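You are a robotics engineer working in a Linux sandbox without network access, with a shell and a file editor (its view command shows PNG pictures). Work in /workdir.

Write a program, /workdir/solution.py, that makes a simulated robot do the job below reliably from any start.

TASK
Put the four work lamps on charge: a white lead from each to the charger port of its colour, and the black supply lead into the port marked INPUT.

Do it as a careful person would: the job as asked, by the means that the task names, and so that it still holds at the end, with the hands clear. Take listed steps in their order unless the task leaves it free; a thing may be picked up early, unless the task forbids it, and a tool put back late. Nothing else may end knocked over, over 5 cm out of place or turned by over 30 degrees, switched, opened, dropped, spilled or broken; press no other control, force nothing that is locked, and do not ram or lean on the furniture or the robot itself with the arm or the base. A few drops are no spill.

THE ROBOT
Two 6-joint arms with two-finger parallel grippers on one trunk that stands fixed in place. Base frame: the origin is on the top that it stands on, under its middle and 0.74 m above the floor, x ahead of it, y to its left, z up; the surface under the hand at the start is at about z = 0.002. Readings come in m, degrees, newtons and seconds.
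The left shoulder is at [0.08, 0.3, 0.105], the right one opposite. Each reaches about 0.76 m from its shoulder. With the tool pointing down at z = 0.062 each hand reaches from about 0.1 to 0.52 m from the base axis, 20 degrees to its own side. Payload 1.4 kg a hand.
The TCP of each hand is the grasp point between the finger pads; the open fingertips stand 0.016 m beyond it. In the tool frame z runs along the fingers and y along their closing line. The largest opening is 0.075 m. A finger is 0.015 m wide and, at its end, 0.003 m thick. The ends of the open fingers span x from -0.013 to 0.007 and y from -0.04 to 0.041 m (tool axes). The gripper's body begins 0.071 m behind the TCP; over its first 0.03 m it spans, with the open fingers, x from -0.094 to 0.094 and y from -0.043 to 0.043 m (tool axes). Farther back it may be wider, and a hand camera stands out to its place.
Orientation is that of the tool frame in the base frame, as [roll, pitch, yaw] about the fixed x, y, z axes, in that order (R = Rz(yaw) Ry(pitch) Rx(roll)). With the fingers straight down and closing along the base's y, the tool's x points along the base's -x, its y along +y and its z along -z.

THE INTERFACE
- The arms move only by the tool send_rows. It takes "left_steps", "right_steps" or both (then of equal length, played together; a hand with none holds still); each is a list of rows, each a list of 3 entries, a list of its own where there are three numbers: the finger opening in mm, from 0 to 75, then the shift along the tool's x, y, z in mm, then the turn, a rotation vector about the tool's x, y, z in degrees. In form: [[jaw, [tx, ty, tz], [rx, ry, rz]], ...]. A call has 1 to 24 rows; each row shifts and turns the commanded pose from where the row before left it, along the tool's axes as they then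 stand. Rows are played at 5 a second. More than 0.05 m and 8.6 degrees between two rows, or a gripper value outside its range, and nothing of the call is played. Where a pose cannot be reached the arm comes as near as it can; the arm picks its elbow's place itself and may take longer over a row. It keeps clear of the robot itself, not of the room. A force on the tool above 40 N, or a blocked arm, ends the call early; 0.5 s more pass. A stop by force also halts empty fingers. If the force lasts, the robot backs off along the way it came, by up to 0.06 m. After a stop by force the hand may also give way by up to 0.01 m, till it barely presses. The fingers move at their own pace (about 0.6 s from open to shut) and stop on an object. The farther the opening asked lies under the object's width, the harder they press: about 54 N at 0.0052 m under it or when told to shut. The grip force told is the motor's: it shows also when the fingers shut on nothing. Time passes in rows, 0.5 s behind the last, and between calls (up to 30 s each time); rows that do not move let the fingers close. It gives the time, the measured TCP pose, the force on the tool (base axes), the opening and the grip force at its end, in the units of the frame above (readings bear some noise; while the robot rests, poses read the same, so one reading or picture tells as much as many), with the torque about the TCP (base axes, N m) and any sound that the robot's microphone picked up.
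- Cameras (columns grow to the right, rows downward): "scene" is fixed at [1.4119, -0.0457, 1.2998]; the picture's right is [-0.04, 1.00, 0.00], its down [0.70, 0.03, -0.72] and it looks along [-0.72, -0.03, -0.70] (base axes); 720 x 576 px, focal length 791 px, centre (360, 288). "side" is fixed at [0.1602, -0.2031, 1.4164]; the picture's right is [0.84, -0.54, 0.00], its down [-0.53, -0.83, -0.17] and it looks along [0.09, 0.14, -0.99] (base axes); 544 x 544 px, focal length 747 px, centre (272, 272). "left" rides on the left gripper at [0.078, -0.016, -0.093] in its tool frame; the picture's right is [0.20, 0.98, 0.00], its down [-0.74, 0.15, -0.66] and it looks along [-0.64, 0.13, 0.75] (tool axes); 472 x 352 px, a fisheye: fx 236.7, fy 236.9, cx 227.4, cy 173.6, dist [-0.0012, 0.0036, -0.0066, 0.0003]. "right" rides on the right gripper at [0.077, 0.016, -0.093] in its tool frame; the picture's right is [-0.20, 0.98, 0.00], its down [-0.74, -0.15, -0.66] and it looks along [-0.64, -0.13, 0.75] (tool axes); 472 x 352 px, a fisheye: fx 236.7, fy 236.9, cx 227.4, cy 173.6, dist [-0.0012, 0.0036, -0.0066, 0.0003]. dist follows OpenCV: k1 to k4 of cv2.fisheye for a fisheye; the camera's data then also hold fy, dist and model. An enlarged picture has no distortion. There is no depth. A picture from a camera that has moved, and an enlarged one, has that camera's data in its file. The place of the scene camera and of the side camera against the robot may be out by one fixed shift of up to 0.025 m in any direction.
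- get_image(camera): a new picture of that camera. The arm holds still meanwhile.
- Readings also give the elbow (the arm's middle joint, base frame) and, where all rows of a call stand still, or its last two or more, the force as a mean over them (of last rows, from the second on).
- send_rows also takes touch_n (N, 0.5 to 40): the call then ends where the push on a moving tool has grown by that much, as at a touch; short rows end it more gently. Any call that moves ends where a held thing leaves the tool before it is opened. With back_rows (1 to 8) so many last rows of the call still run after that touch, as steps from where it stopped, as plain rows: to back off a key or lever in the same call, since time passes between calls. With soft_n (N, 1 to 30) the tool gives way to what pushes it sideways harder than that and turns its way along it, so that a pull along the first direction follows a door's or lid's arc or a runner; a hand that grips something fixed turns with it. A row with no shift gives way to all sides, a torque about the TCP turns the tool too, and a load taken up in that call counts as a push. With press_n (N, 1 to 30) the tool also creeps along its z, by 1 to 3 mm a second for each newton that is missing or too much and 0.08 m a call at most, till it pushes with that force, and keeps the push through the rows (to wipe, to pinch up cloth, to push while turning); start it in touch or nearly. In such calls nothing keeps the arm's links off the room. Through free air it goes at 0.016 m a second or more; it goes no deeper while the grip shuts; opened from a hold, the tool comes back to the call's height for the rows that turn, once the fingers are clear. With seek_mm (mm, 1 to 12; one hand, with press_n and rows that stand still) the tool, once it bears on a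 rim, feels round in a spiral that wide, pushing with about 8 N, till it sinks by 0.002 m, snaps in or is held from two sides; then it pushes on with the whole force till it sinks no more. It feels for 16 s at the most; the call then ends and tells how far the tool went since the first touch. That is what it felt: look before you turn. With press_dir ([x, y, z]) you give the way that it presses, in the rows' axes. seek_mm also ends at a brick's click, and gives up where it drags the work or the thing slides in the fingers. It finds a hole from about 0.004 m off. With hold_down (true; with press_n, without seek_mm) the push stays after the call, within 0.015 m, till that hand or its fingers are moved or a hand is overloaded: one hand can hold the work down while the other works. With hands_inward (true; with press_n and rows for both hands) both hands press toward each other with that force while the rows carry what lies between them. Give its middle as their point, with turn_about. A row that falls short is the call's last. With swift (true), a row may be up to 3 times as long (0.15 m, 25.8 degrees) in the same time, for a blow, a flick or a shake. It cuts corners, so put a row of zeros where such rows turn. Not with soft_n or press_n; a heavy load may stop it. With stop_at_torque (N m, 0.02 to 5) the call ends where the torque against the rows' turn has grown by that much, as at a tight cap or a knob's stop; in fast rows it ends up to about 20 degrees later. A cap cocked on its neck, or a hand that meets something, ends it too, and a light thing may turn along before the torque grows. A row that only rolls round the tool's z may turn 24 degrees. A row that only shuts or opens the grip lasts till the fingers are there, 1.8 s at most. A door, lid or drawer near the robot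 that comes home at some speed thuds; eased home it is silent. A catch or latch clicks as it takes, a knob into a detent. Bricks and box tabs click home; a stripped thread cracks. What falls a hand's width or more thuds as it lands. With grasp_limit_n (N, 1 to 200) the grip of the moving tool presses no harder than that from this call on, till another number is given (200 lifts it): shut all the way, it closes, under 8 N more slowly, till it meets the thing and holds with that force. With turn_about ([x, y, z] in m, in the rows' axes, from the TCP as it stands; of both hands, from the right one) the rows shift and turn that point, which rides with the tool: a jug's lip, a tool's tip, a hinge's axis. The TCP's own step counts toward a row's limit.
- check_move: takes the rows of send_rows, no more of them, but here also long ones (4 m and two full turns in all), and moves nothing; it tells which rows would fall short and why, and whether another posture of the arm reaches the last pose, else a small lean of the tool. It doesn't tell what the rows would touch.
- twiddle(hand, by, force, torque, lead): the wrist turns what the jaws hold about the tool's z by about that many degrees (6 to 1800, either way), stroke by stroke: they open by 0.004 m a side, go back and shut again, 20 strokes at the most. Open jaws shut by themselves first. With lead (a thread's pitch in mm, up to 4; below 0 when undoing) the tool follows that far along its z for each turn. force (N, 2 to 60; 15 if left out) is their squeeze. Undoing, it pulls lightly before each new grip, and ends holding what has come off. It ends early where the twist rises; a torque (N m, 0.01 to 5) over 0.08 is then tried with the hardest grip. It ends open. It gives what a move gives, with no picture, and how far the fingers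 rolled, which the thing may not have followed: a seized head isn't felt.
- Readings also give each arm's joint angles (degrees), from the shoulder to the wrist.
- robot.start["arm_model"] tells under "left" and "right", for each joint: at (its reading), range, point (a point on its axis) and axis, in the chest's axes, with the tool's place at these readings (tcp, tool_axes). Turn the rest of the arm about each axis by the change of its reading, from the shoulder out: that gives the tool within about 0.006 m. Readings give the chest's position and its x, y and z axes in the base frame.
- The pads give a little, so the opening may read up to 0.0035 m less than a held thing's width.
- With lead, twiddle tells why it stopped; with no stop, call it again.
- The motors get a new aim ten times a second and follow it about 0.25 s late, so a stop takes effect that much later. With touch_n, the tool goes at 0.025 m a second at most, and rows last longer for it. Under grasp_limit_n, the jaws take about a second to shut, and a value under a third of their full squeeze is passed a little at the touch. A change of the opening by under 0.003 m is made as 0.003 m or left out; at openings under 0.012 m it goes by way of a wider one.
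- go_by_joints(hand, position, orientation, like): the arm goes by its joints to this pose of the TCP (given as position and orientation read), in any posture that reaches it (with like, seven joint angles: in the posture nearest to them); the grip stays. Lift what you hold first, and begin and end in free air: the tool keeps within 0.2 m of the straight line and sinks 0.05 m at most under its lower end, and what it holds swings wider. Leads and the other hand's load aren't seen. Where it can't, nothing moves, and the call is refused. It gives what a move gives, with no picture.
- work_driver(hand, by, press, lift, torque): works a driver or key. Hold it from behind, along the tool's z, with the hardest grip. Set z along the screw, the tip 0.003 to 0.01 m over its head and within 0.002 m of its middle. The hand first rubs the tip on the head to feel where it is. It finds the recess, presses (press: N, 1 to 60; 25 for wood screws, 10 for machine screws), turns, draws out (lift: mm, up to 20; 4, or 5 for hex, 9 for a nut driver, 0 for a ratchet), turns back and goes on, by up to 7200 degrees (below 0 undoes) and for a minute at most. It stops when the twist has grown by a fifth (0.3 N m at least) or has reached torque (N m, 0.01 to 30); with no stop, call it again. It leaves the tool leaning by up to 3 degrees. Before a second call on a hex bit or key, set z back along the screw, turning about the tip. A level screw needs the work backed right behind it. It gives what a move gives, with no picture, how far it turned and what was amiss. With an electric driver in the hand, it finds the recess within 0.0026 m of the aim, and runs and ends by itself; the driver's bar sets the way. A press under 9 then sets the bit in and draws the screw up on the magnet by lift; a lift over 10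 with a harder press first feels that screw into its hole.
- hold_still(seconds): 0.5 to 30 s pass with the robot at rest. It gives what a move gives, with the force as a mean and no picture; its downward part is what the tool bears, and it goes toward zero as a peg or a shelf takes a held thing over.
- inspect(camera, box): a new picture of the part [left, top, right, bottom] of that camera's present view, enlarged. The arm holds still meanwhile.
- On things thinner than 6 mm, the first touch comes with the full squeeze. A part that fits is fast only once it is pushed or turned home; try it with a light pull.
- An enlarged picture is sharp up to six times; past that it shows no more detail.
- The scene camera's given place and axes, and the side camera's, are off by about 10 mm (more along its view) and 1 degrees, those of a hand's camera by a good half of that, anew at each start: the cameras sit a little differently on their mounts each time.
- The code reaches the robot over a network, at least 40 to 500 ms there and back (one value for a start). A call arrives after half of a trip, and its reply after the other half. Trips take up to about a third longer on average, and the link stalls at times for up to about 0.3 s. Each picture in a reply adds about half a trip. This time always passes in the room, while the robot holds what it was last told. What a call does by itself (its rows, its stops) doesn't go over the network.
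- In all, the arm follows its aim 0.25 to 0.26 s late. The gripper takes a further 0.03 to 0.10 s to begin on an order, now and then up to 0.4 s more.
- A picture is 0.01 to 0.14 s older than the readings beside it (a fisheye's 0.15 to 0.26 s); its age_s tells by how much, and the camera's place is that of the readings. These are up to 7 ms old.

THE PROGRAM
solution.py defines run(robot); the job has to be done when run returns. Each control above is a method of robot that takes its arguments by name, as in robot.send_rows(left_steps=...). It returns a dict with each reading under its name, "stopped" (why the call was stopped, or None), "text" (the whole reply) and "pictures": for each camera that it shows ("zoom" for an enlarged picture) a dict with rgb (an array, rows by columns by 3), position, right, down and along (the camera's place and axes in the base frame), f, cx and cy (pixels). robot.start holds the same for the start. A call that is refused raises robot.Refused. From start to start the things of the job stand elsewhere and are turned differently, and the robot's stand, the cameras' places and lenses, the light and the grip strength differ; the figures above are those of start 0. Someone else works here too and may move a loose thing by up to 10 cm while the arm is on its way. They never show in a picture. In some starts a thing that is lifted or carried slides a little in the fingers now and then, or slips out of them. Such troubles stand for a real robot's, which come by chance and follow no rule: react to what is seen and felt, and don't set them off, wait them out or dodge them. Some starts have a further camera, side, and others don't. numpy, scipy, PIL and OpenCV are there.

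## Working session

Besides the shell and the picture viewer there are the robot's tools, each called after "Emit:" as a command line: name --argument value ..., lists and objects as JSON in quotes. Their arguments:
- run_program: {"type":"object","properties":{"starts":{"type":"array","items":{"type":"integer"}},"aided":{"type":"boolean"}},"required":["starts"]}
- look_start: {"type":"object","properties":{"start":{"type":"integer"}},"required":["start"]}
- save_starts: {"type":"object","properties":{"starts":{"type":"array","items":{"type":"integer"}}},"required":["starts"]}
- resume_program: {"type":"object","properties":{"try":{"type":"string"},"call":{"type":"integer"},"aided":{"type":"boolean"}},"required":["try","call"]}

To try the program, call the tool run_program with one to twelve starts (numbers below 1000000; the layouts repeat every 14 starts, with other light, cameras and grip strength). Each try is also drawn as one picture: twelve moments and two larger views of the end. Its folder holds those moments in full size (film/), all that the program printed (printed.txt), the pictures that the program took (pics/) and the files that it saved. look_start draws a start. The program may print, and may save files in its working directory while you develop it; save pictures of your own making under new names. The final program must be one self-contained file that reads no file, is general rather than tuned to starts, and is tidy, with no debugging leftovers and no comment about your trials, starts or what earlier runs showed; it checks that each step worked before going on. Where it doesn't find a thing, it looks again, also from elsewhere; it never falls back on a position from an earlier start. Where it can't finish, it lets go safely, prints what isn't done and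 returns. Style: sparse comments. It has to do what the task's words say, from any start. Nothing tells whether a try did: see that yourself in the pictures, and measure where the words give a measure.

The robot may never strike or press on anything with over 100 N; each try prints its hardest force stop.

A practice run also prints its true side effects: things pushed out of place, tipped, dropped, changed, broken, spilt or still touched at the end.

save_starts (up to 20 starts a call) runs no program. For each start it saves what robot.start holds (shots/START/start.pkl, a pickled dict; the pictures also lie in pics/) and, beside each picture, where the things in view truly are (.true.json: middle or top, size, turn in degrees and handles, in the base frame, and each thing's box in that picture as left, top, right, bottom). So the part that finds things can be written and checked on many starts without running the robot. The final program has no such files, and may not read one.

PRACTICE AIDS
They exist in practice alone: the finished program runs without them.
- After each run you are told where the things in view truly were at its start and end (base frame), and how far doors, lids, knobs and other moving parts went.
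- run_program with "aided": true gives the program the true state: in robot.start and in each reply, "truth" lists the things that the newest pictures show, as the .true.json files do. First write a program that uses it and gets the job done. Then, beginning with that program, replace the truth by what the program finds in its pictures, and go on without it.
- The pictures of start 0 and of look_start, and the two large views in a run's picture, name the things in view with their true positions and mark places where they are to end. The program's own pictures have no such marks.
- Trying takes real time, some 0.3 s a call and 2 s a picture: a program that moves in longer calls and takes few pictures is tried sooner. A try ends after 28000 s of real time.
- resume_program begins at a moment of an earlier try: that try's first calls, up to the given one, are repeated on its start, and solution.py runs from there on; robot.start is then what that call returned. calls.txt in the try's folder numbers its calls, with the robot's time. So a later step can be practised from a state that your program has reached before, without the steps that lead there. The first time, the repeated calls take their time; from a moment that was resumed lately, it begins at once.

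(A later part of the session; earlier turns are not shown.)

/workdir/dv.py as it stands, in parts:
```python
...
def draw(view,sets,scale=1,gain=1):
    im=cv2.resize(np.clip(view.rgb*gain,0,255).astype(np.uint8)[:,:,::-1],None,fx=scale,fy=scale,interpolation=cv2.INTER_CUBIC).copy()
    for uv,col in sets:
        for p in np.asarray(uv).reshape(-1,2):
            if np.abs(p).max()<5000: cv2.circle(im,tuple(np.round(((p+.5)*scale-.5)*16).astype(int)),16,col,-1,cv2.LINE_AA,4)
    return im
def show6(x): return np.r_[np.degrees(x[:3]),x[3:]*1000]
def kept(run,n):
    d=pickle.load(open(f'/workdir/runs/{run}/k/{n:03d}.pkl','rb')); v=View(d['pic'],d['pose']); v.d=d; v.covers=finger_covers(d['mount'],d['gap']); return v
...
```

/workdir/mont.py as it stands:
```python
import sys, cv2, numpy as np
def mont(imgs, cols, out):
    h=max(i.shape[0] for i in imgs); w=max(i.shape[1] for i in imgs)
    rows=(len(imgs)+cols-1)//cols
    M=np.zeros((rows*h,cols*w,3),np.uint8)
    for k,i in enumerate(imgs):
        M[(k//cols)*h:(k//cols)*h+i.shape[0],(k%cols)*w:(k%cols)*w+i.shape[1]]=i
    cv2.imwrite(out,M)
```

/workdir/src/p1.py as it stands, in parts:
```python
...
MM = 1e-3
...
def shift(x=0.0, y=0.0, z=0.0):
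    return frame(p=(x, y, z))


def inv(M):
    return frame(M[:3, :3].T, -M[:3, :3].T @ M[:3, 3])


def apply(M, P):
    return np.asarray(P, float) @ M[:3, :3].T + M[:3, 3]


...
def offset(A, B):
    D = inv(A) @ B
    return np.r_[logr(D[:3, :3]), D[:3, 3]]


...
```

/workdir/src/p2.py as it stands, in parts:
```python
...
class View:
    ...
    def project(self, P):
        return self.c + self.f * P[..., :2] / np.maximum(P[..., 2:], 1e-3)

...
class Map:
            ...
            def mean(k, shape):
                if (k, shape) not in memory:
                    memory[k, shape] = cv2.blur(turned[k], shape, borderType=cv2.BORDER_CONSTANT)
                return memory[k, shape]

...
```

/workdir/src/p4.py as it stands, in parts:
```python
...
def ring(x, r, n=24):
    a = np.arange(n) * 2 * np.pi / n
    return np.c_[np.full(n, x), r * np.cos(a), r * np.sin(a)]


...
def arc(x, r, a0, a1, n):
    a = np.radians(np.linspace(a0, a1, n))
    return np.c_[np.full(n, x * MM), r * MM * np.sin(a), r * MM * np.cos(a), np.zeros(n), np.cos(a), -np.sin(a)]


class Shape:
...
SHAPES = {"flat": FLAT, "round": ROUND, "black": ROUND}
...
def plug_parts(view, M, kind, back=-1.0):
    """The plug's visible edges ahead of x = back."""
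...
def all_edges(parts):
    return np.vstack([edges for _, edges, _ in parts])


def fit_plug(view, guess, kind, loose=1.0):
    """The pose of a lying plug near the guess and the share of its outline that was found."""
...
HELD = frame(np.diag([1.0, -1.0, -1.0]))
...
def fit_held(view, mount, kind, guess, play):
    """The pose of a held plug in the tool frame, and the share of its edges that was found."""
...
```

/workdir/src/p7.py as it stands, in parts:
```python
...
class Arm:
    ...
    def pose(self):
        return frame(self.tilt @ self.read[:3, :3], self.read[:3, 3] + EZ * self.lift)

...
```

```bash
cd /workdir && cat src/p7.py e2.py dv.py vw.py
```

```text
# ---------------------------------------------------------------- arms

JOINTS = [0, 1, 3, 4, 5, 6]
STIFFNESS = np.array([80, 80, 80, 10, 10, 10.0])


class Stuck(Exception):
    """A step could not be done."""


class Arm:
    """Poses are given in the base frame; tilt and lift correct what the motors read."""

    def __init__(self, robot, side):
        self.robot, self.side = robot, side
        model, chest = robot.start["arm_model"][side], np.array(robot.start["chest position"])
        self.home = np.radians(model["at"])[JOINTS]
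        self.limits = np.radians(model["range"])[JOINTS]
        self.points = np.array(model["point"])[JOINTS] + chest
        self.axes = unit(np.array(model["axis"])[JOINTS])
        self.rest = frame(Rotation.from_matrix(np.array(model["tool_axes"]).T).as_matrix(), model["tcp"] + chest)
        self.rising = np.radians([0.3, 0.85, 0.6, 0.55, 0.55, 0.7])
        self.falling = -np.radians([0.3, 1.15, 1.0, 0.6, 0.55, 0.7])
        self.tilt, self.lift = np.eye(3), 0.0
        self.jaw, self.lost = 75.0, False
        self.take(robot.start)
        self.command = self.read.copy()
        self.lens = Lens(robot.start["pictures"][side])
        self.mount = self.nominal = inv(self.read) @ told_pose(robot.start["pictures"][side])

    def take(self, reply):
        side = self.side
        self.read = frame(Rotation.from_euler("xyz", reply[side + "_orientation"], degrees=True).as_matrix(),
                          reply[side + "_position"])
        self.q = self.solve(self.read, np.radians(reply[side + "_joint angles"])[JOINTS])[0]
        self.gap, self.force = reply[side + "_finger_gap"], np.array(reply[side + "_ft_force"])
        self.reply = reply

    @property
    def pose(self):
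        return frame(self.tilt @ self.read[:3, :3], self.read[:3, 3] + EZ * self.lift)

    def forward(self, q):
        M, points, axes = np.eye(4), [], []
        for point, axis, turn in zip(self.points, self.axes, q - self.home):
            points.append(apply(M, point))
            axes.append(M[:3, :3] @ axis)
            R = rotv(axis * turn)
            M = M @ frame(R, point - R @ point)
        M, axes = M @ self.rest, np.array(axes)
        return M, np.vstack([np.cross(axes, M[:3, 3] - points).T, axes.T])

    def solve(self, M, q):
        q, scale = q.copy(), np.array([1, 1, 1, 0.2, 0.2, 0.2])
        for _ in range(40):
            at, J = self.forward(q)
            e = np.r_[M[:3, 3] - at[:3, 3], logr(M[:3, :3] @ at[:3, :3].T)] * scale
            if np.abs(e).max() < 2e-6:
                break
            J = J * scale[:, None]
            step = np.linalg.solve(J.T @ J + 1e-5 * np.eye(6), J.T @ e)
            q += step * min(1, 0.3 / np.abs(step).max())
        return q, np.abs(e).max()

    def joints(self, M, q=None):
        read = frame(self.tilt.T @ M[:3, :3], M[:3, 3] - EZ * self.lift)
        return self.solve(read, self.q if q is None else q)

    def reaches(self, M, spare=0.012):
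        """Whether the pose, and one a little farther out, lie inside the joints' ranges."""
        out = unit((M[:3, 3] - self.points[0]) * [1, 1, 0]) * spare
        for target in (M, shift(*out) @ M):
            q, miss = self.joints(target, self.home)
            if miss > 1e-4 or (q < self.limits[:, 0] + 0.02).any() or (q > self.limits[:, 1] - 0.02).any():
                return False
        return True

    def send(self, poses, **options):
        rows = []
        for M in poses:
            move, turn = M[:3, 3] - self.command[:3, 3], logr(M[:3, :3] @ self.command[:3, :3].T)
            n = int(max(np.linalg.norm(move) / 0.048, np.linalg.norm(turn) / 0.145)) + 1
            R = self.command[:3, :3]
            for _ in range(n):
                rows.append([float(self.jaw), (R.T @ move / n / MM).tolist(), np.degrees(R.T @ turn / n).tolist()])
                R = rotv(turn / n) @ R
            self.command = M
        for i in range(0, len(rows), 24):
            self.take(self.robot.send_rows(**{self.side + "_steps": rows[i:i + 24]}, **options))
            if self.reply["stopped"]:
                self.lost = True
                log("stopped", self.side, self.reply["stopped"])  #D
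                return False
        return True

    def drive(self, qs, **options):
        return self.send([self.forward(q)[0] for q in qs], **options)

    def path(self, stops, step):
        """Joint angles along straight lines through the stops."""
        at, qs = self.pose, [self.q]
        for M in stops:
            move, turn = M[:3, 3] - at[:3, 3], logr(M[:3, :3] @ at[:3, :3].T)
            n = int(max(np.linalg.norm(move) / step, np.linalg.norm(turn) / (4 * step))) + 1
            for k in np.arange(1, n + 1) / n:
                q, miss = self.joints(frame(rotv(turn * k) @ at[:3, :3], at[:3, 3] + move * k), qs[-1])
                if miss > 0.004:
                    raise Stuck("a pose is out of reach")
                qs.append(np.clip(q, self.limits[:, 0] + 0.02, self.limits[:, 1] - 0.02))
            at = M
        return qs

    def lead(self, qs):
        """The path's commands: each joint is led by its friction, on the side that it moves to."""
        middle, band = (self.rising + self.falling) / 2, (self.rising - self.falling) / 2
        side, out = np.zeros(6), []
        for a, b in zip(qs, qs[1:]):
            side = np.where(np.abs(b - a) > [6e-4, 6e-4, 6e-4, 1e-3, 1e-3, 3e-3], np.sign(b - a), side)
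            out.append(b + middle + band * side)
        return out, side

    def move(self, *stops, step=0.03, free=True):
        """Goes through the stops and comes to rest; in free air it learns the joints' friction."""
        qs = self.path(stops, step)
        commands, side = self.lead(qs)
        if not self.drive(commands + commands[-1:] * 2 + [qs[-1] + (self.rising + self.falling) / 2]):
            raise Stuck("the arm met something")
        if free:
            short = np.clip(qs[-1] - self.q, -0.006, 0.006) * np.where(np.abs(qs[-1] - qs[0]) > 0.005, 0.7, 0.35)
            self.rising = np.clip(self.rising + short * (side > 0), -0.01, 0.05)
            self.falling = np.clip(self.falling + short * (side < 0), -0.05, 0.01)
        log("move", self.side, stops[-1][:3, 3] / MM, "err", (self.pose[:3, 3] - stops[-1][:3, 3]) / MM, np.degrees(self.q - qs[-1]), np.degrees(qs[-1] - qs[0]), lv=2)  #D

    def grip(self, jaw):
        self.jaw = jaw
        self.send([self.command] * 2)

    def look(self, points):
        """An enlarged picture that shows these points of the base frame, as far as the camera can."""
        camera = self.pose @ self.mount
        box = self.lens.box(apply(inv(camera), points))
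        pic = self.robot.inspect(camera=self.side, box=box)["pictures"]["zoom"]
        view = View(pic, camera)
        view.covers = finger_covers(self.mount, self.gap)
        keep(self, view, pic, box)  #D
        return view


def S6(x): return np.r_[np.degrees(x[:3]),x[3:]/MM]
LAMP_BOX=[110,0,400,60]; CH_BOX=[70,0,400,150]
def calib(a,s):
    a.move(frame(DOWN,(0.33,s*0.2,0.08))); shots=[]
    for jaw in(66,20):
        a.grip(jaw); shots.append((a.look(patch(a.pose,(-25,18),(-48,48),10)),a.gap))
    a.mount,q=find_mount(shots,a.nominal); log('mount',S6(offset(a.nominal,a.mount)),q)
def boxat(a,P,half):
    c=apply(inv(a.mount),P); r=np.hypot(c[0],c[1]); uv=np.array([227.4,173.6])+236.8*c[:2]/r*np.arctan2(r,c[2])
    return [*(uv-half),*(uv+half)]
def pick(a,kind,mid,yaw):
    plug=frame(yawed(np.radians(yaw)+np.pi),(*mid,TABLE_Z+SHAPES[kind].height/2))@shift(14*MM)
    a.jaw=44
    a.move(shift(z=0.07)@plug@inv(usual_hold(kind)),shift(z=0.035)@plug@inv(usual_hold(kind)))
    v=a.look(patch(plug,(-55,28),(-30,30)))
    P=max([fit_plug(v,plug@shift(x,y),kind) for x in(-.006,0,.006) for y in(-.008,-.004,0,.004,.008)],key=lambda p:p[1])
    plug,share=fit_plug(v,P[0],kind,2.0); log('plug',plug[:3,3]/MM,np.degrees(logr(plug[:3,:3]@yawed(-heading(plug)))),np.degrees(heading(plug)),share)
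    plug=level(plug,plug[2,3]); g=plug@inv(usual_hold(kind))
    a.jaw=32; a.move(shift(z=0.012)@g); a.move(shift(z=-0.005)@g,free=False,step=0.01)
    log('down',S6(offset(g,a.pose)),a.force)
    v=a.look(patch(plug,(-38,16),(-15,15)))
    p2,share=fit_plug(v,plug,kind,3.0); log('pre',S6(offset(np.eye(4),inv(a.pose)@p2@HELD)),share)
    a.grip(0); log('gap',a.gap,S6(offset(g,a.pose)))
    a.move(shift(z=0.04)@g)
    return held(a,kind,usual_hold(kind))
def held(a,kind,guess):
    v=a.look(patch(a.pose@usual_hold(kind),(-20,18),(-14,14)))
    H,share=fit_held(v,a.mount,kind,guess,0.003); log('held',kind,S6(offset(np.eye(4),H@HELD)),share,'tip',apply(H,(SHAPES[kind].reach,0,0))/MM)
    return H
def site(a,what,guess):
    if what=='lamp':
        v=a.look(patch(guess,(-34,34),(-44,44))); L=find_lamps(v,*around(guess[:3,3],0.07)); M=min(L,key=lambda l:dist(l[1][:3,3],guess[:3,3]))[1]
        return M,M@LAMP_PORT
    v=a.look(patch(guess,(-14,14),(max(-84,what-84),min(84,what+84)))); M,_=find_charger(v,(guess[0,3]-.05,guess[0,3]+.05),(guess[1,3]-.1,guess[1,3]+.1),['red','green','yellow','blue'])
    return M,M@shift(y=what*MM)@CHARGER_PORT
def rel(a,port,H,kind): return S6(offset(port,a.pose@H@shift(SHAPES[kind].reach)))
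def insert(a,kind,H,what,guess):
    port=guess@(LAMP_PORT if what=='lamp' else shift(y=what*MM)@CHARGER_PORT); L=SHAPES[kind].reach
    def at(d): return port@shift(d*MM-L)@inv(H)
    a.move(shift(z=0.03)@at(-35),at(-28))
    for d in(-16,-9,-3):
        guess,port=site(a,what,guess); log('rel',rel(a,port,H,kind),'site',guess[:3,3]/MM)
        if d==-9: H=held(a,kind,H)
        a.move(at(d),step=0.006)
    guess,port=site(a,what,guess); log('rel',rel(a,port,H,kind))
    a.move(at(7),step=0.004,free=False)
    n=port[:3,0]
    for F in(2,4,6,8,10,12,15,18,21,24,27):
        d=rel(a,port,H,kind)[3]
        q=a.joints(at(d+1))[0]; M,J=a.forward(q); tip=(M@H)[:3,3]-M[:3,3]; f=F*(a.tilt.T@n)
        tau=J.T@np.r_[f,np.cross(tip,f)]
        cmd=q+(a.rising+a.falling)/2+tau/STIFFNESS
        a.drive([cmd]*3)
        guess,p2=site(a,what,guess); c=rel(a,p2,H,kind)
        log('push',F,'cam',c,'read',rel(a,port,H,kind)[3:],'F',a.force,'dq',np.degrees(a.q-q),[k for k in a.reply if 'sound' in k or 'heard' in k],a.reply['text'][-80:] if 'click' in a.reply['text'] else '')
        if a.lost or c[3]>8.5 and what!='lamp' or c[3]>9.3: break
    a.drive([a.q+(a.rising+a.falling)/2]*2)
    a.move(a.pose,free=False); guess,port=site(a,what,guess); log('relaxed',rel(a,port,H,kind),a.force)
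    a.grip(SHAPES[kind].width/MM+8); a.move(shift(z=0.03)@a.pose,shift(0.05,0,0.04)@a.pose); a.look(patch(port,(-40,30),(-30,30)))
def run(robot):
    a=Arm(robot,'right'); calib(a,-1)
    ch=frame(p=(0.2066,-0.115,TOP_Z))
    H=pick(a,'black',(0.295,-0.095),6); insert(a,'black',H,0,ch)
    H=pick(a,'round',(0.346,-0.214),22); insert(a,'round',H,'lamp',frame(p=(0.207,-0.248,TOP_Z)))
    a.move(frame(DOWN,(0.33,-0.2,0.1))); a.look(patch(np.eye(4),(220,420),(-350,-50)))
    H=pick(a,'flat',(0.326,-0.164),22); insert(a,'flat',H,32,ch)
    a.move(frame(DOWN,(0.33,-0.4,0.1)))
import sys, json, pickle, glob, os, importlib, types
import numpy as np, cv2
np.set_printoptions(precision=2,suppress=True,linewidth=200)
exec(compile(''.join(open(f).read() for f in sorted(glob.glob('/workdir/src/p*.py'))),'sol','exec'))
from mont import mont
def loadpic(path):
    path=path.replace('.png','')
    d=json.load(open(path+'.json')); d['rgb']=cv2.imread(path+'.png')[:,:,::-1].copy(); return d
def oldpic(p):
    return dict(rgb=p.rgb,f=p.K[0,0],cx=p.K[0,2],cy=p.K[1,2],right=p.T[:3,0],down=p.T[:3,1],along=p.T[:3,2],position=p.T[:3,3])
def draw(view,sets,scale=1,gain=1):
    im=cv2.resize(np.clip(view.rgb*gain,0,255).astype(np.uint8)[:,:,::-1],None,fx=scale,fy=scale,interpolation=cv2.INTER_CUBIC).copy()
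    for uv,col in sets:
        for p in np.asarray(uv).reshape(-1,2):
            if np.abs(p).max()<5000: cv2.circle(im,tuple(np.round(((p+.5)*scale-.5)*16).astype(int)),16,col,-1,cv2.LINE_AA,4)
    return im
def show6(x): return np.r_[np.degrees(x[:3]),x[3:]*1000]
def kept(run,n):
    d=pickle.load(open(f'/workdir/runs/{run}/k/{n:03d}.pkl','rb')); v=View(d['pic'],d['pose']); v.d=d; v.covers=finger_covers(d['mount'],d['gap']); return v
def allkept(run): return [kept(run,i) for i in range(len(glob.glob(f'/workdir/runs/{run}/k/*.pkl')))]
def u8(a): return np.clip(a,0,255).astype(np.uint8)[:,:,::-1].copy()
from dv import *
run=sys.argv[1]; ns=[int(x) for x in sys.argv[2].split(',')]; cols=int(sys.argv[3]) if len(sys.argv)>3 else 4
ims=[]
for n in ns:
    im=u8(kept(run,n).rgb); cv2.putText(im,str(n),(4,16),0,.6,(0,255,0),2); ims.append(im)
mont(ims,cols,'/workdir/v/a.png')
```

```bash
cd /workdir && cat runs/013_start2/log.txt | grep -v "^   " | cut -c1-260; ls runs/013_start2; cat runs/013_start2/printed.txt | tail -20; sed -n 1,200p runs/013_start2/calls.txt | cut -c1-200 | tail -50
```

```text
  13.0 down [-0.5  -0.1   0.06 -0.38  1.68 -3.67] [3.  2.2 4.7]
  13.0 pre [ 0.39  3.53  0.19 17.56 -1.82 11.51] 0.959
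  14.4 gap 0.0087 [-0.9  -0.3   0.15 -1.91  2.94 -3.57]
  15.9 held black [ 0.06  5.93  0.27 19.44  0.16  9.52] 0.582 tip [28.89  0.2   8.53]
  18.1 rel [  0.67   1.47  -0.07 -30.09   1.76  -0.53] site [ 206.46 -114.25   56.82]
  20.1 rel [  0.07  -0.06  -0.22 -15.54   0.24   0.64] site [ 206.92 -114.79   56.47]
  20.1 held black [ 0.09  7.18  0.09 19.13  0.11 10.28] 0.564 tip [28.55  0.13  9.09]
  22.1 rel [ -0.16  -0.12   0.06 -10.98   0.09   0.1 ] site [ 206.38 -114.25   56.57]
  23.9 rel [ 0.22 -0.    0.   -0.73  1.06 -0.63]
  26.8 push 2 cam [ 0.31  1.19  0.01  1.61  0.03 -0.61] read [ 2.83  0.99 -0.36] F [-0.9 -1.3 -2.3] dq [ 0.28 -0.42  0.39 -0.26  0.73  0.23] [] 
  28.2 push 4 cam [ 0.27  0.96  0.01  2.4   0.03 -0.52] read [ 4.92  1.1  -0.33] F [ 2.7  0.7 -2.9] dq [ 0.34 -0.25  0.27  0.04  0.53  0.11] [] 
  29.6 push 6 cam [ 0.2   0.59  0.02  3.81  0.02 -0.59] read [ 6.8   1.15 -0.39] F [ 5.   0.4 -1.8] dq [ 0.15  0.1  -0.01  0.25  0.24 -0.16] [] 
  30.9 push 8 cam [ 0.15  0.33 -0.01  4.81 -0.   -0.62] read [ 8.38  1.34 -0.24] F [9.4 1.9 0. ] dq [-0.14  0.36 -0.22  0.43 -0.12 -0.43] [] 
  32.3 push 10 cam [ 0.12  0.11 -0.02  5.74  0.03 -0.63] read [ 9.95  1.61 -0.13] F [11.4  1.1 -0.2] dq [-0.25  0.63 -0.46  0.68 -0.26 -0.63] [] 
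  33.8 push 12 cam [ 0.19 -0.57  0.06  9.72  0.05 -0.71] read [14.09  1.88 -0.1 ] F [13.   2.4 -1.2] dq [-0.18  0.79 -0.5   1.14 -0.65 -0.62] ['heard'] 
  36.6 relaxed [ 0.19 -0.55  0.08  9.71  0.04 -0.72] [0.4 2.3 1.4]
  42.2 plug [ 331.59 -217.37    7.42] [-2.32  3.33  0.03] -159 0.898
  46.8 down [ 0.   -0.1   0.02  2.68  1.44  0.32] [-1.2  0.1  1.8]
  46.8 pre [ 0.16  4.85  0.48 14.91 -2.6   8.64] 0.864
  48.4 gap 0.0084 [-0.1  -0.3   0.02  1.79  1.52  0.62]
  50.0 held round [-0.03  6.28  0.31 14.06  0.   11.06] 0.725 tip [23.51  0.05 10.02]
  52.5 rel [  0.49   1.05   2.96 -27.93  -2.6   -0.93] site [ 207.27 -248.13   55.46]
  54.5 rel [  0.04   0.01   0.04 -15.81   0.21   0.64] site [ 207.55 -248.     55.49]
  54.5 held round [ 0.03  6.38  0.98 13.99 -0.04 11.16] 0.725 tip [23.43  0.12 10.11]
  56.5 rel [ -0.09   0.74  -0.18 -11.41  -0.29   0.26] site [ 206.99 -247.62   55.43]
  58.3 rel [ 0.13  0.23  0.25 -4.2   0.09  0.51]
  61.4 push 2 cam [-0.06  0.94  0.47  1.76 -0.15  0.45] read [4.26 0.34 0.55] F [-2.5 -1.5 -0.7] dq [ 0.07 -0.79  0.47 -0.12  0.01 -0.2 ] [] 
  62.8 push 4 cam [ 0.57 -3.62  2.87  2.82 -0.18  0.43] read [18.32  3.48  2.04] F [ 2.4 -1.9  1.4] dq [-0.13 -0.22  0.23  2.78 -0.26 -0.45] [] 
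  64.2 push 6 cam [ 0.11 -2.25 -2.21  4.84 -0.21  0.38] read [30.17  0.27  0.5 ] F [10.  -1.1  0.9] dq [ 0.29  0.63 -0.07  2.25 -0.6  -0.02] [] 
  65.5 push 8 cam [ 0.03  0.32 -2.21  5.01 -0.21  0.26] read [31.39  0.32 -0.04] F [11.3 -1.3  0.8] dq [-0.09  0.58 -0.32  0.29 -0.16 -0.44] [] 
  66.9 push 10 cam [ 0.05  0.48 -2.21  5.02 -0.22  0.23] read [31.79  0.4   0.05] F [12.4 -1.6  0.8] dq [-0.07  0.79 -0.5   0.28 -0.07 -0.52] [] 
  68.3 push 12 cam [ 0.02  0.67 -2.25  5.03 -0.22  0.23] read [32.26  0.58  0.  ] F [16.  -1.1 -0.2] dq [-0.11  0.65 -0.4   0.23 -0.04 -0.46] [] 
  69.7 push 15 cam [-0.02  0.82 -2.27  5.08 -0.23  0.17] read [33.04  1.02 -0.01] F [17. -2.  0.] dq [-0.2   0.55 -0.32  0.24 -0.05 -0.56] [] 
  70.7 push 18 cam [-0.03  0.92 -2.31  5.07 -0.23  0.2 ] read [33.34  1.13 -0.01] F [18.7 -2.8 -1.2] dq [-0.27  0.66 -0.39  0.21 -0.05 -0.62] [] 
  71.7 push 21 cam [-0.03  0.92 -2.31  5.08 -0.23  0.19] read [33.44  1.14 -0.02] F [18.1 -2.8  0. ] dq [-0.29  0.7  -0.43  0.2  -0.06 -0.64] [] 
  72.7 push 24 cam [-0.02  0.93 -2.31  5.09 -0.23  0.18] read [33.44  1.14 -0.02] F [17.8 -2.4  0.4] dq [-0.3   0.73 -0.44  0.19 -0.06 -0.65] [] 
  73.7 push 27 cam [-0.01  0.94 -2.3   5.09 -0.23  0.18] read [33.44  1.14 -0.02] F [18.9 -3.1 -0.3] dq [-0.3   0.73 -0.44  0.19 -0.06 -0.65] [] 
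calls.txt
film
film.png
k
log.txt
pics
printed.txt
solution.py
Traceback (most recent call last):
  File "solution.py", line 876, in run
    H=pick(a,'round',(0.346,-0.214),22); insert(a,'round',H,'lamp',frame(p=(0.207,-0.248,TOP_Z)))
                                         ~~~~~~^^^^^^^^^^^^^^^^^^^^^^^^^^^^^^^^^^^^^^^^^^^^^^^^^^
  File "solution.py", line 870, in insert
    a.move(a.pose,free=False); guess,port=site(a,what,guess); log('relaxed',rel(a,port,H,kind),a.force)
                                          ~~~~^^^^^^^^^^^^^^
  File "solution.py", line 844, in site
    v=a.look(patch(guess,(-34,34),(-44,44))); L=find_lamps(v,*around(guess[:3,3],0.07)); M=min(L,key=lambda l:dist(l[1][:3,3],guess[:3,3]))[1]
                                                                                           ~~~^^^^^^^^^^^^^^^^^^^^^^^^^^^^^^^^^^^^^^^^^^^^^
ValueError: min() iterable argument is empty
35 33.9 s inspect
36 35.2 s send_rows
37 36.6 s send_rows
38 36.7 s inspect
39 37.9 s send_rows
40 39.7 s send_rows
41 39.8 s inspect
42 42.2 s send_rows
43 42.2 s inspect
44 45.2 s send_rows
45 46.8 s send_rows
46 46.9 s inspect
47 48.4 s send_rows
48 50.0 s send_rows
49 50.1 s inspect
50 52.5 s send_rows
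51 52.6 s inspect
52 54.5 s send_rows
53 54.6 s inspect
54 54.8 s inspect
55 56.5 s send_rows
56 56.6 s inspect
57 58.3 s send_rows
58 58.3 s inspect
59 60.2 s send_rows
60 61.4 s send_rows
61 61.5 s inspect
62 62.8 s send_rows
63 62.9 s inspect
64 64.2 s send_rows
65 64.2 s inspect
66 65.5 s send_rows
67 65.6 s inspect
68 66.9 s send_rows
69 67.0 s inspect
70 68.3 s send_rows
71 68.3 s inspect
72 69.7 s send_rows
73 69.7 s inspect
74 70.7 s send_rows
75 70.8 s inspect
76 71.7 s send_rows
77 71.8 s inspect
78 72.7 s send_rows
79 72.8 s inspect
80 73.7 s send_rows
81 73.8 s inspect
82 75.9 s send_rows
83 77.4 s send_rows
84 77.5 s inspect
```

```bash
cd /workdir && python vw.py 013_start2 24,26,28,30,32,34,36,37 4; ls runs/013_start2/k | tail -3; ls runs/013_start2/film
```

```text
035.pkl
036.pkl
037.pkl
00_0s.png
01_5s.png
02_18s.png
03_24s.png
04_30s.png
05_35s.png
06_48s.png
07_54s.png
08_60s.png
09_66s.png
10_76s.png
11_78s.png
```

View /workdir/v/a.png

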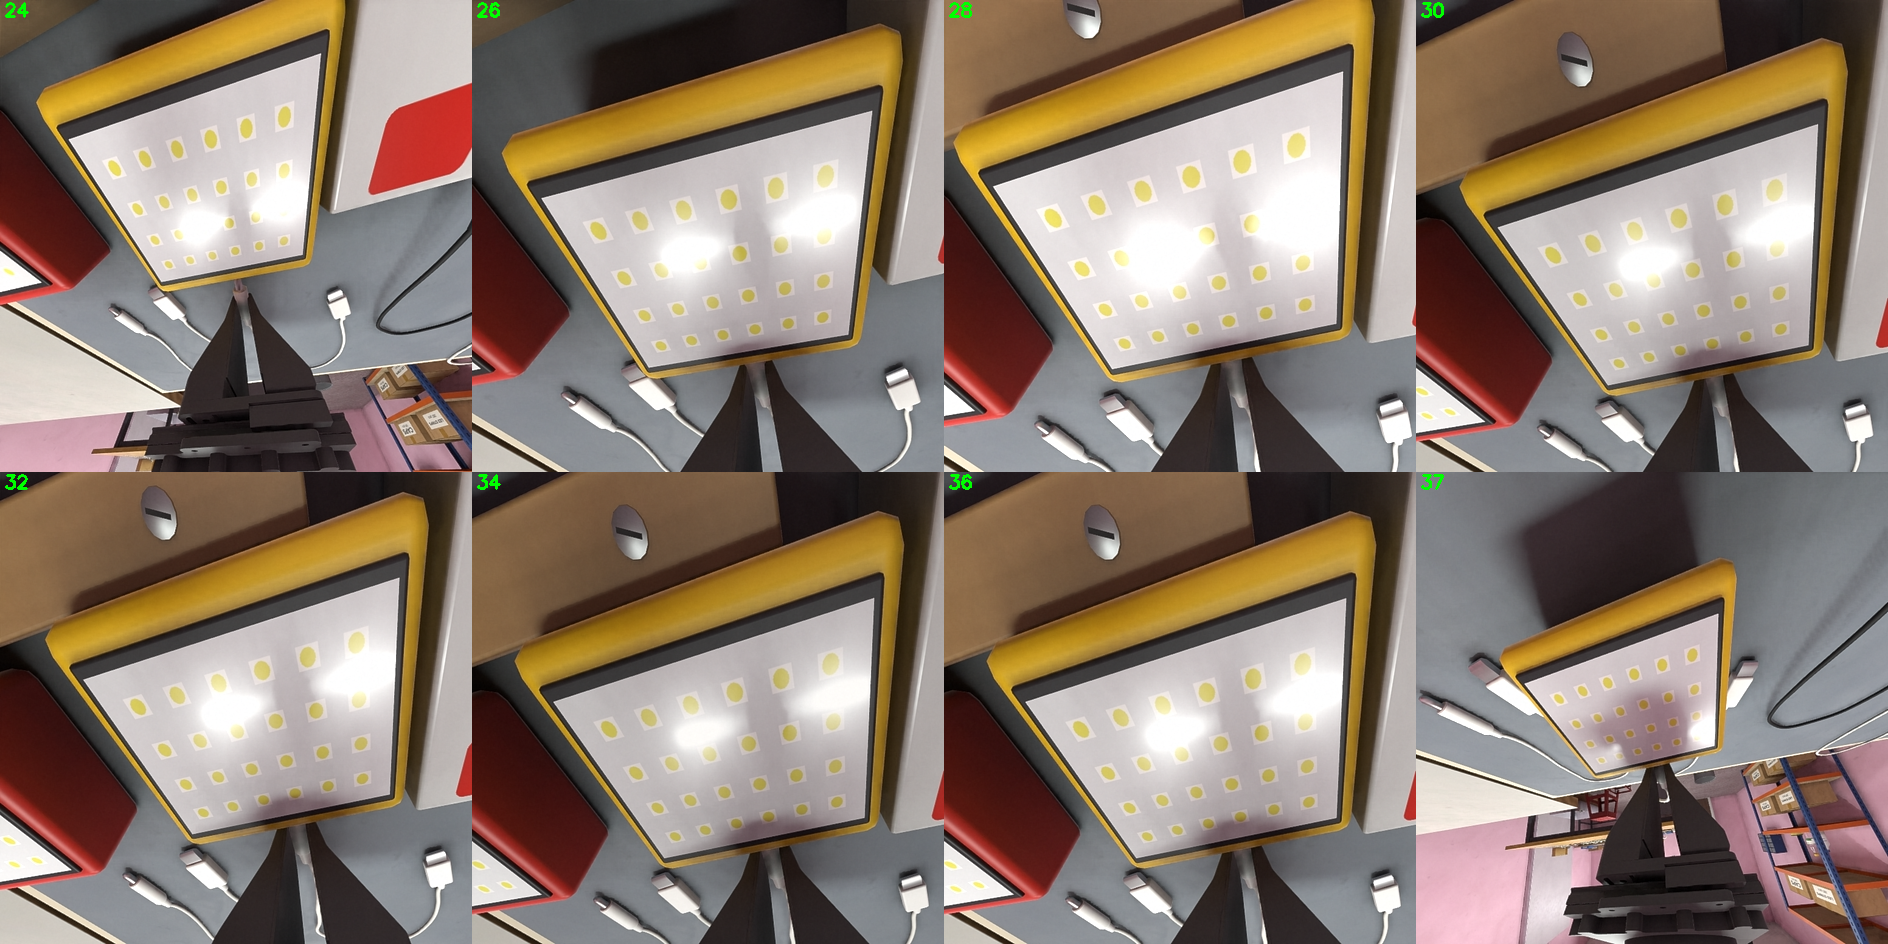

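View /workdir/runs/013_start2/film.png

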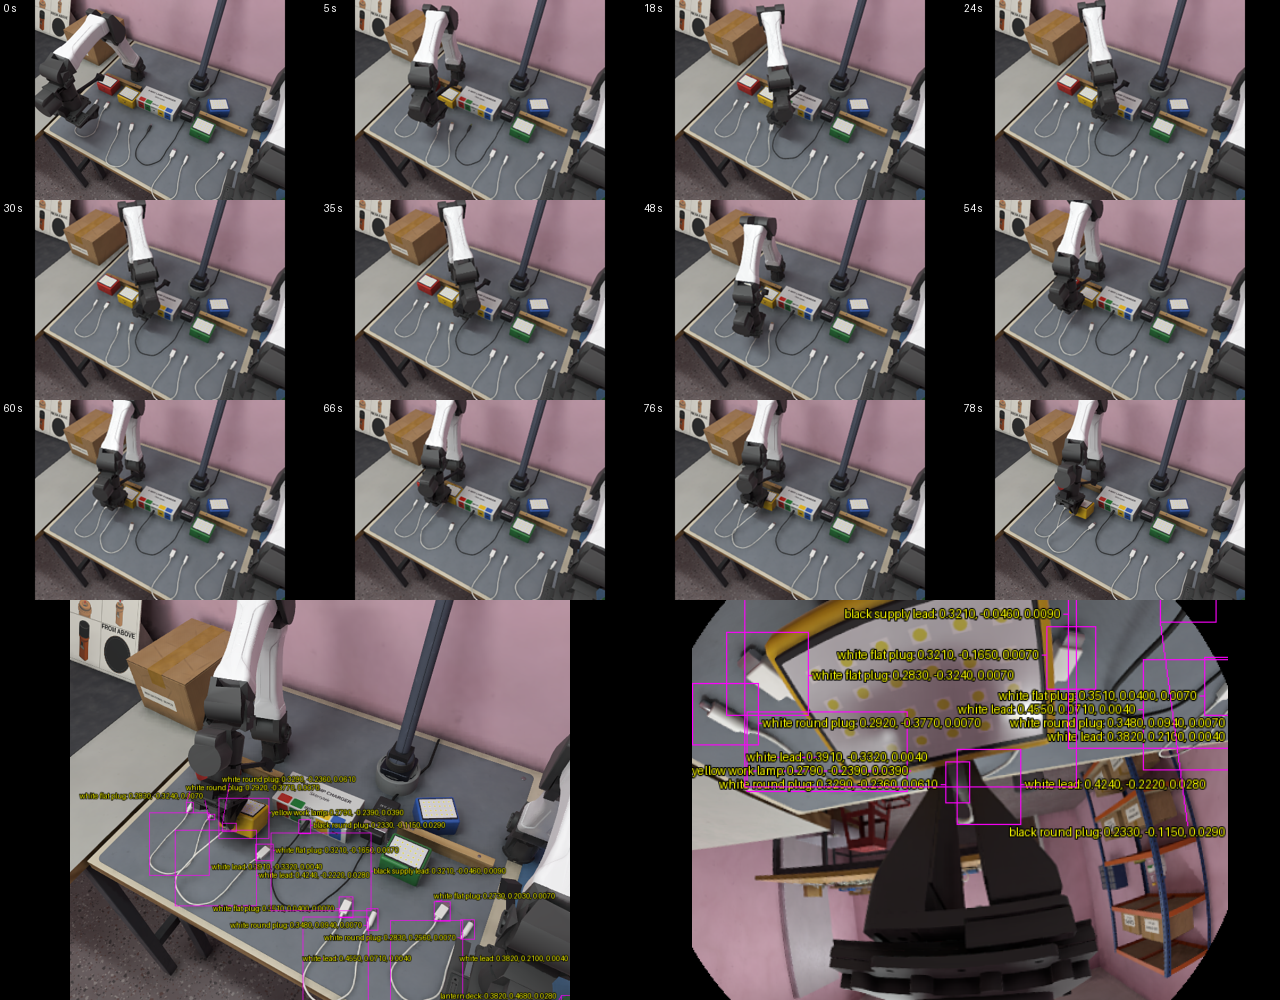

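```bash
cd /workdir && cat > solution.py <<'E'
import numpy as np
def run(robot):
    print(robot.start['text'])
    d=np.radians(1.4)
    row=[0,[243*d,0,-42*d],[0,1.4,0]]
    r=robot.check_move(right_steps=[row]*16); print({k:v for k,v in r.items() if k!='pictures'})
    r=robot.check_move(right_steps=[[0,[10,0,0],[0,0,0]]]*10); print(r['text'])
    r=robot.check_move(right_steps=[[0,[0,0,0],[0,2,0]]]*10); print(r['text'])
    r=robot.send_rows(right_steps=[row]*5); print(r['text'])
    r=robot.check_move(right_steps=[[0,[0,0,0],[0,0,0]]]); print(r['text'])
E
```

```text
(no output)
```

Emit:
resume_program --try "013_start2" --call 72

```text
start 2: the program ran to its end; ended at 71 s after 5 calls; force stops 0; side effects: charge lead2 round is still touched; picture: runs/014_start2/film.png
truly, at the start (base frame, m): white lead middle [0.391, -0.332, 0.004]; white flat plug middle [0.283, -0.324, 0.007], turned 100.0 degrees; white round plug middle [0.292, -0.377, 0.007], turned 100.0 degrees; white lead middle [0.434, -0.149, 0.004]; white flat plug middle [0.326, -0.164, 0.007], turned 112.0 degrees; white round plug middle [0.346, -0.214, 0.007], turned 112.0 degrees; white lead middle [0.455, 0.071, 0.004]; white flat plug middle [0.351, 0.04, 0.007], turned 92.0 degrees; white round plug middle [0.348, 0.094, 0.007], turned 92.0 degrees; white lead middle [0.382, 0.21, 0.004]; white flat plug middle [0.273, 0.203, 0.007], turned 79.0 degrees; white round plug middle [0.283, 0.256, 0.007], turned 79.0 degrees; black supply lead middle [0.348, -0.025, 0.004]; black round plug middle [0.295, -0.095, 0.007], turned 96.0 degrees; lantern deck middle [0.382, 0.468, 0.028], turned 82.0 degrees; led board middle [0.211, 0.382, 0.043], turned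 90.0 degrees
truly, at the end (base frame, m): white lead middle [0.391, -0.332, 0.004]; white flat plug middle [0.283, -0.324, 0.007], turned 100.0 degrees; white round plug middle [0.292, -0.377, 0.007], turned 100.0 degrees; white lead middle [0.38, -0.217, 0.011]; white flat plug middle [0.325, -0.164, 0.007], turned 105.0 degrees; white round plug middle [0.237, -0.25, 0.03], turned 89.0 degrees; white lead middle [0.455, 0.071, 0.004]; white flat plug middle [0.351, 0.04, 0.007], turned 92.0 degrees; white round plug middle [0.348, 0.094, 0.007], turned 92.0 degrees; white lead middle [0.382, 0.21, 0.004]; white flat plug middle [0.273, 0.203, 0.007], turned 79.0 degrees; white round plug middle [0.283, 0.256, 0.007], turned 79.0 degrees; black supply lead middle [0.321, -0.046, 0.009]; black round plug middle [0.233, -0.115, 0.029], turned 90.0 degrees; yellow work lamp middle [0.184, -0.249, 0.028], turned 90.0 degrees; red work lamp middle [0.189, -0.376, 0.028], turned 88.0 degrees
t: 69.7
left_position: [0.398, 0.2949, 0.1145]
left_orientation: [-179.5, -0.6, -179.6]
left_ft_force: [-0.5, -0.7, -0.4]
left_mean force: [-0.19, -0.04, -0.03]
left_torque: [0.02, 0.02, 0.01]
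left_finger_gap: 0.075
left_grip_force: 0.1
left_joint angles: [0.5, 25.2, 0.0, 76.2, 79.2, 89.5, 0.9]
left_elbow: [0.1921, 0.299, 0.3439]
right_position: [0.231, -0.2491, 0.0413]
right_orientation: [179.7, 4.7, 178.7]
right_ft_force: [17.2, -1.2, 1.6]
right_mean force: [17.09, -1.48, 0.52]
right_torque: [0.03, -0.02, 0.06]
right_finger_gap: 0.0084
right_grip_force: 50.1
right_joint angles: [13.7, -12.8, 0.0, 134.6, 53.6, 90.9, 15.0]
right_elbow: [0.0228, -0.3091, 0.3619]
right joints allow a turn about the tool's z of: [60.0, -10.0]
chest position: [-0.0, -0.0001, 0.1049]
chest axes: [[1.0, 0.0, 0.0], [0.0, 1.0, 0.0], [0.0, 0.0, 1.0]]
{'stopped': None, 'text': "right hand would fall short: row 3, 4, 5, 6, 7, 8, 9, 10, 11, 12, 13, 14, 15, 16 (row 3: the arm would meet the robot's body; short by 0.006 m and 1.0 degrees; no clear posture reaches the last pose from here)", 'right hand would fall short': "row 3, 4, 5, 6, 7, 8, 9, 10, 11, 12, 13, 14, 15, 16 (row 3: the arm would meet the robot's body; short by 0.006 m and 1.0 degrees; no clear posture reaches the last pose from here)"}
right hand would fall short: row 2, 3, 4, 5, 6, 7, 8, 9, 10 (row 2: the arm would meet the robot's body; short by 0.01 m and 0.0 degrees; no clear posture reaches the last pose from here)
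every row is in reach
t: 71.0
left_position: [0.398, 0.2949, 0.1145]
left_orientation: [-179.5, -0.6, -179.6]
left_ft_force: [0.0, -0.5, -0.3]
left_torque: [0.02, 0.02, -0.02]
left_finger_gap: 0.075
left_grip_force: 0.0
left_joint angles: [0.5, 25.2, 0.0, 76.2, 79.2, 89.5, 0.9]
left_elbow: [0.1921, 0.299, 0.3439]
right_position: [0.2307, -0.2492, 0.0413]
right_orientation: [179.7, 4.6, 178.7]
right_ft_force: [18.7, -2.1, -0.3]
right_torque: [0.08, -0.1, 0.06]
right_finger_gap: 0.0084
right_grip_force: 50.0
right_joint angles: [13.8, -12.8, 0.0, 134.6, 53.6, 90.9, 15.0]
right_elbow: [0.0221, -0.309, 0.3622]
right hand out of reach, approached as far as the arm can: row 3 (row 3: the arm would meet the robot's body; short by 0.007 m and 1.0 degrees)
right joints allow a turn about the tool's z of: [0.0, -10.0]
chest position: [-0.0, -0.0001, 0.1049]
chest axes: [[1.0, 0.0, 0.0], [0.0, 1.0, 0.0], [0.0, 0.0, 1.0]]
every row is in reach
```

```bash
cd /workdir && ls shots/2 shots/2/pics; python - <<'E'
import json,glob
for f in sorted(glob.glob('/workdir/shots/2/pics/*scene.true.json')):
    d=json.load(open(f))
    for t in (d if isinstance(d,list) else d.get('things',d)):
        if 'plug' in str(t)[:60] or 'lamp' in str(t)[:60] or 'charger' in str(t)[:60]: print(t)
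E
python vw.py 013_start2 2,3,4,6,17,18,19,20 4
```

```text
shots/2:
pics
start.pkl

shots/2/pics:
000_left.json
000_left.png
000_left.true.json
000_right.json
000_right.png
000_right.true.json
000_scene.json
000_scene.png
000_scene.true.json
000_side.json
000_side.png
000_side.true.json
{'name': 'white flat plug', 'centre': [0.283, -0.324, 0.007], 'size': [0.016, 0.009, 0.045], 'yaw': 100.0, 'tilt': 90, 'foot_top_z': [0.002, 0.011], 'box': [198, 292, 216, 316]}
{'name': 'white round plug', 'centre': [0.292, -0.377, 0.007], 'size': [0.01, 0.01, 0.046], 'yaw': 100.0, 'tilt': 90, 'foot_top_z': [0.002, 0.012], 'box': [169, 284, 184, 300]}
{'name': 'white flat plug', 'centre': [0.326, -0.164, 0.007], 'size': [0.016, 0.009, 0.045], 'yaw': 112.0, 'tilt': 90, 'foot_top_z': [0.002, 0.011], 'box': [271, 353, 285, 381]}
{'name': 'white round plug', 'centre': [0.346, -0.214, 0.007], 'size': [0.01, 0.01, 0.046], 'yaw': 112.0, 'tilt': 90, 'foot_top_z': [0.002, 0.012], 'box': [236, 349, 247, 376]}
{'name': 'white flat plug', 'centre': [0.351, 0.04, 0.007], 'size': [0.016, 0.009, 0.045], 'yaw': 92.0, 'tilt': 90, 'foot_top_z': [0.002, 0.011], 'box': [387, 427, 407, 457]}
{'name': 'white round plug', 'centre': [0.348, 0.094, 0.007], 'size': [0.01, 0.01, 0.046], 'yaw': 92.0, 'tilt': 90, 'foot_top_z': [0.002, 0.012], 'box': [427, 444, 443, 475]}
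{'name': 'white flat plug', 'centre': [0.273, 0.203, 0.007], 'size': [0.016, 0.009, 0.045], 'yaw': 79.0, 'tilt': 90, 'foot_top_z': [0.002, 0.011], 'box': [524, 434, 547, 462]}
{'name': 'white round plug', 'centre': [0.283, 0.256, 0.007], 'size': [0.01, 0.01, 0.046], 'yaw': 79.0, 'tilt': 90, 'foot_top_z': [0.002, 0.012], 'box': [562, 460, 582, 488]}
{'name': 'black round plug', 'centre': [0.295, -0.095, 0.007], 'size': [0.01, 0.01, 0.046], 'yaw': 96.0, 'tilt': 90, 'foot_top_z': [0.002, 0.012], 'box': [321, 357, 337, 383]}
```

View /workdir/v/a.png

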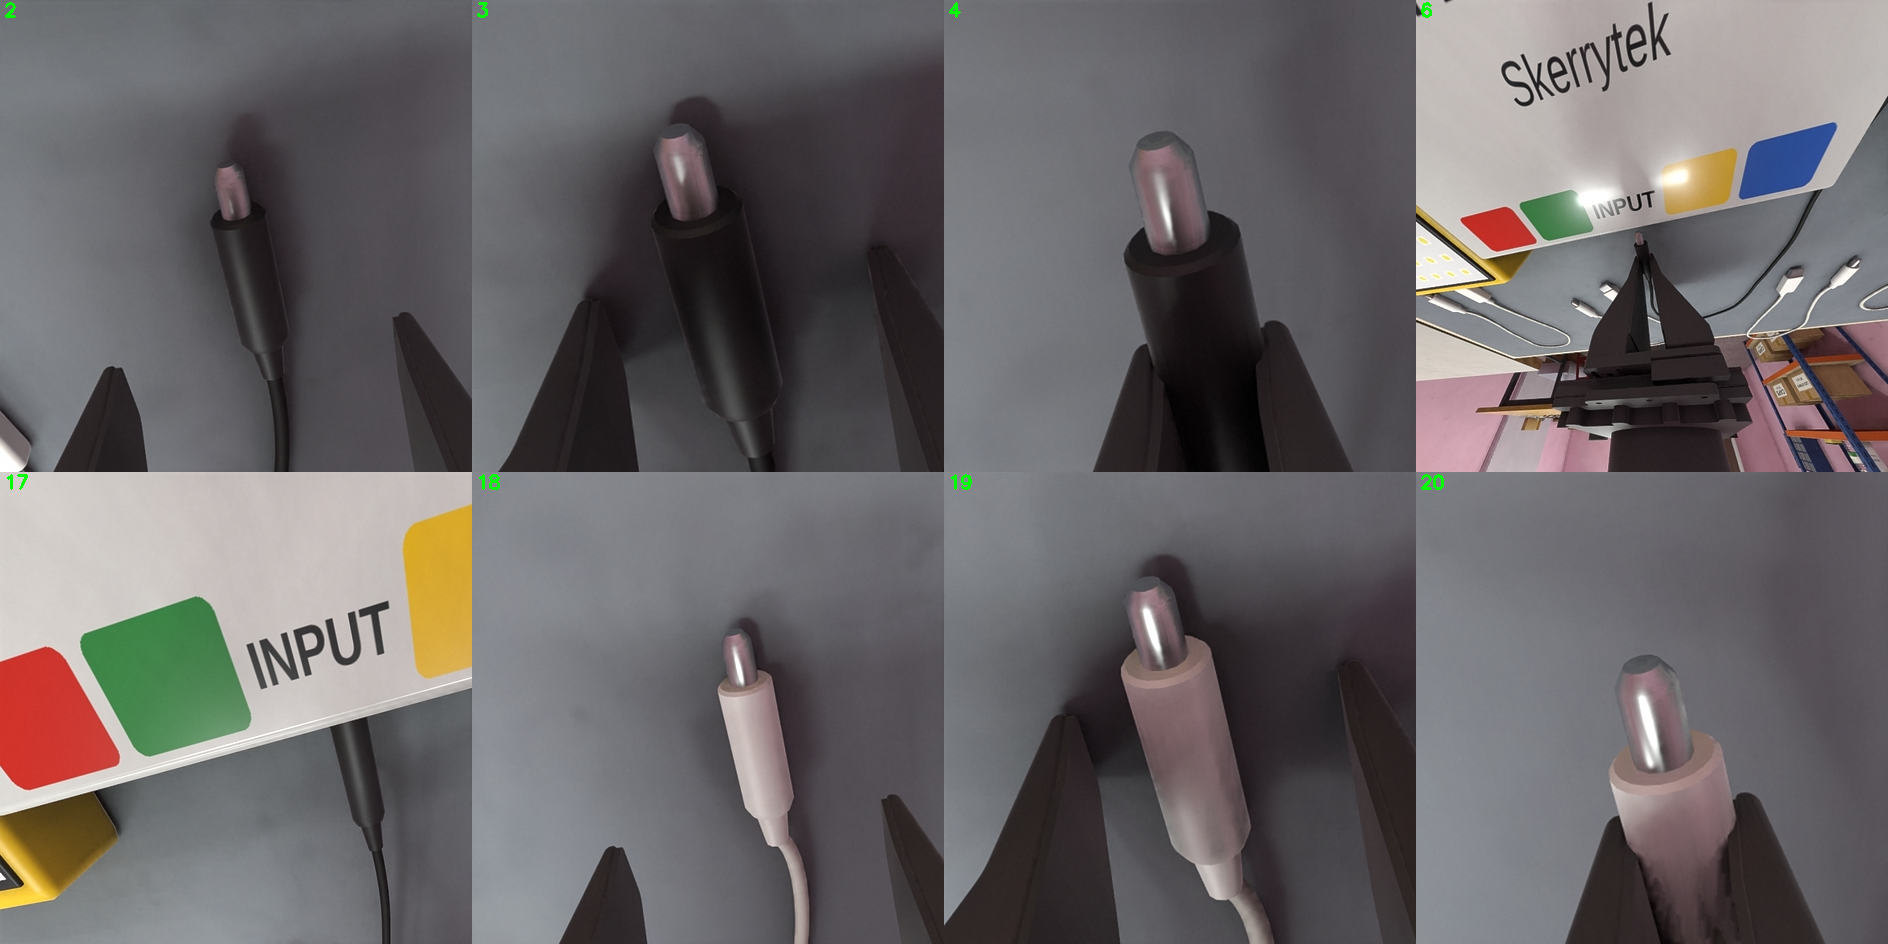

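```bash
cd /workdir && cat > t21.py <<'E'
from dv import *
import dv
from scipy.optimize import minimize
def mk(p):
    L,cone,rt,rp,cx,cr,bl,tx,tr=p
    return Shape(10,10,L,[ring(-bl,tr,48),ring(-bl+tx,5,48),ring(-cx,5,48),ring(0,cr,48)],[ring(0,rp,48),ring(L-cone,rp,48),ring(L,rt,48)],
      [arc(0,rp,-65,65,7),arc(L,rt,-60,60,5),arc(0,cr,-70,70,9),arc(-cx,5,-70,70,9)])
p0=[9.5,2,1.5,2.75,.8,4.2,28,.8,4.2]
ims=[]
for n in (19,20,3,4):
    v=kept('013_start2',n); mount=v.d['mount']; tool=v.pose@inv(mount)
    dv.SHAPES['round']=mk(p0)
    H=shift(14*MM if n>10 else 19*MM,0,11*MM)@HELD
    if n in(20,4):
        H,s=fit_held(v,mount,'round',H,0.003); M=inv(mount)@H
    else:
        P,s=fit_plug(v,tool@shift(0,-2*MM)@H,'round',3); M=inv(v.pose)@P
    print(n,show6(offset(np.eye(4),mount@M@HELD)),s)
    e=all_edges(plug_parts(v,M,'round'))
    uv=v.project(apply(M,e[:,:3])); c=uv.mean(0)
    im=draw(v,[(uv,(0,255,0))],4,1.0 if n>10 else 1.8); y0=int(max(0,uv[:,1].min()*4-60)); x0=int(c[0]*4-400)
    ims.append(im[y0:y0+1300,x0:x0+800][:900] if n in(20,4) else cv2.resize(im[y0:y0+1300,x0:x0+800],(554,900)))
cv2.imwrite('v/a.png',np.hstack([np.pad(i,((0,900-len(i)),(0,0),(0,0))) for i in ims[:3]]))
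E
python t21.py
```

```text
19 [-0.82  4.79  0.52 14.79 -2.64  8.85] 0.8728813559322034
20 [-0.03  6.04  0.49 14.02 -0.02 11.08] 0.7205882352941176
3 [-0.15  4.49 -0.01 18.16 -1.61 10.29] 0.9495798319327731
4 [-0.07  6.42  0.12 19.13  0.1  10.21] 0.6363636363636364
```

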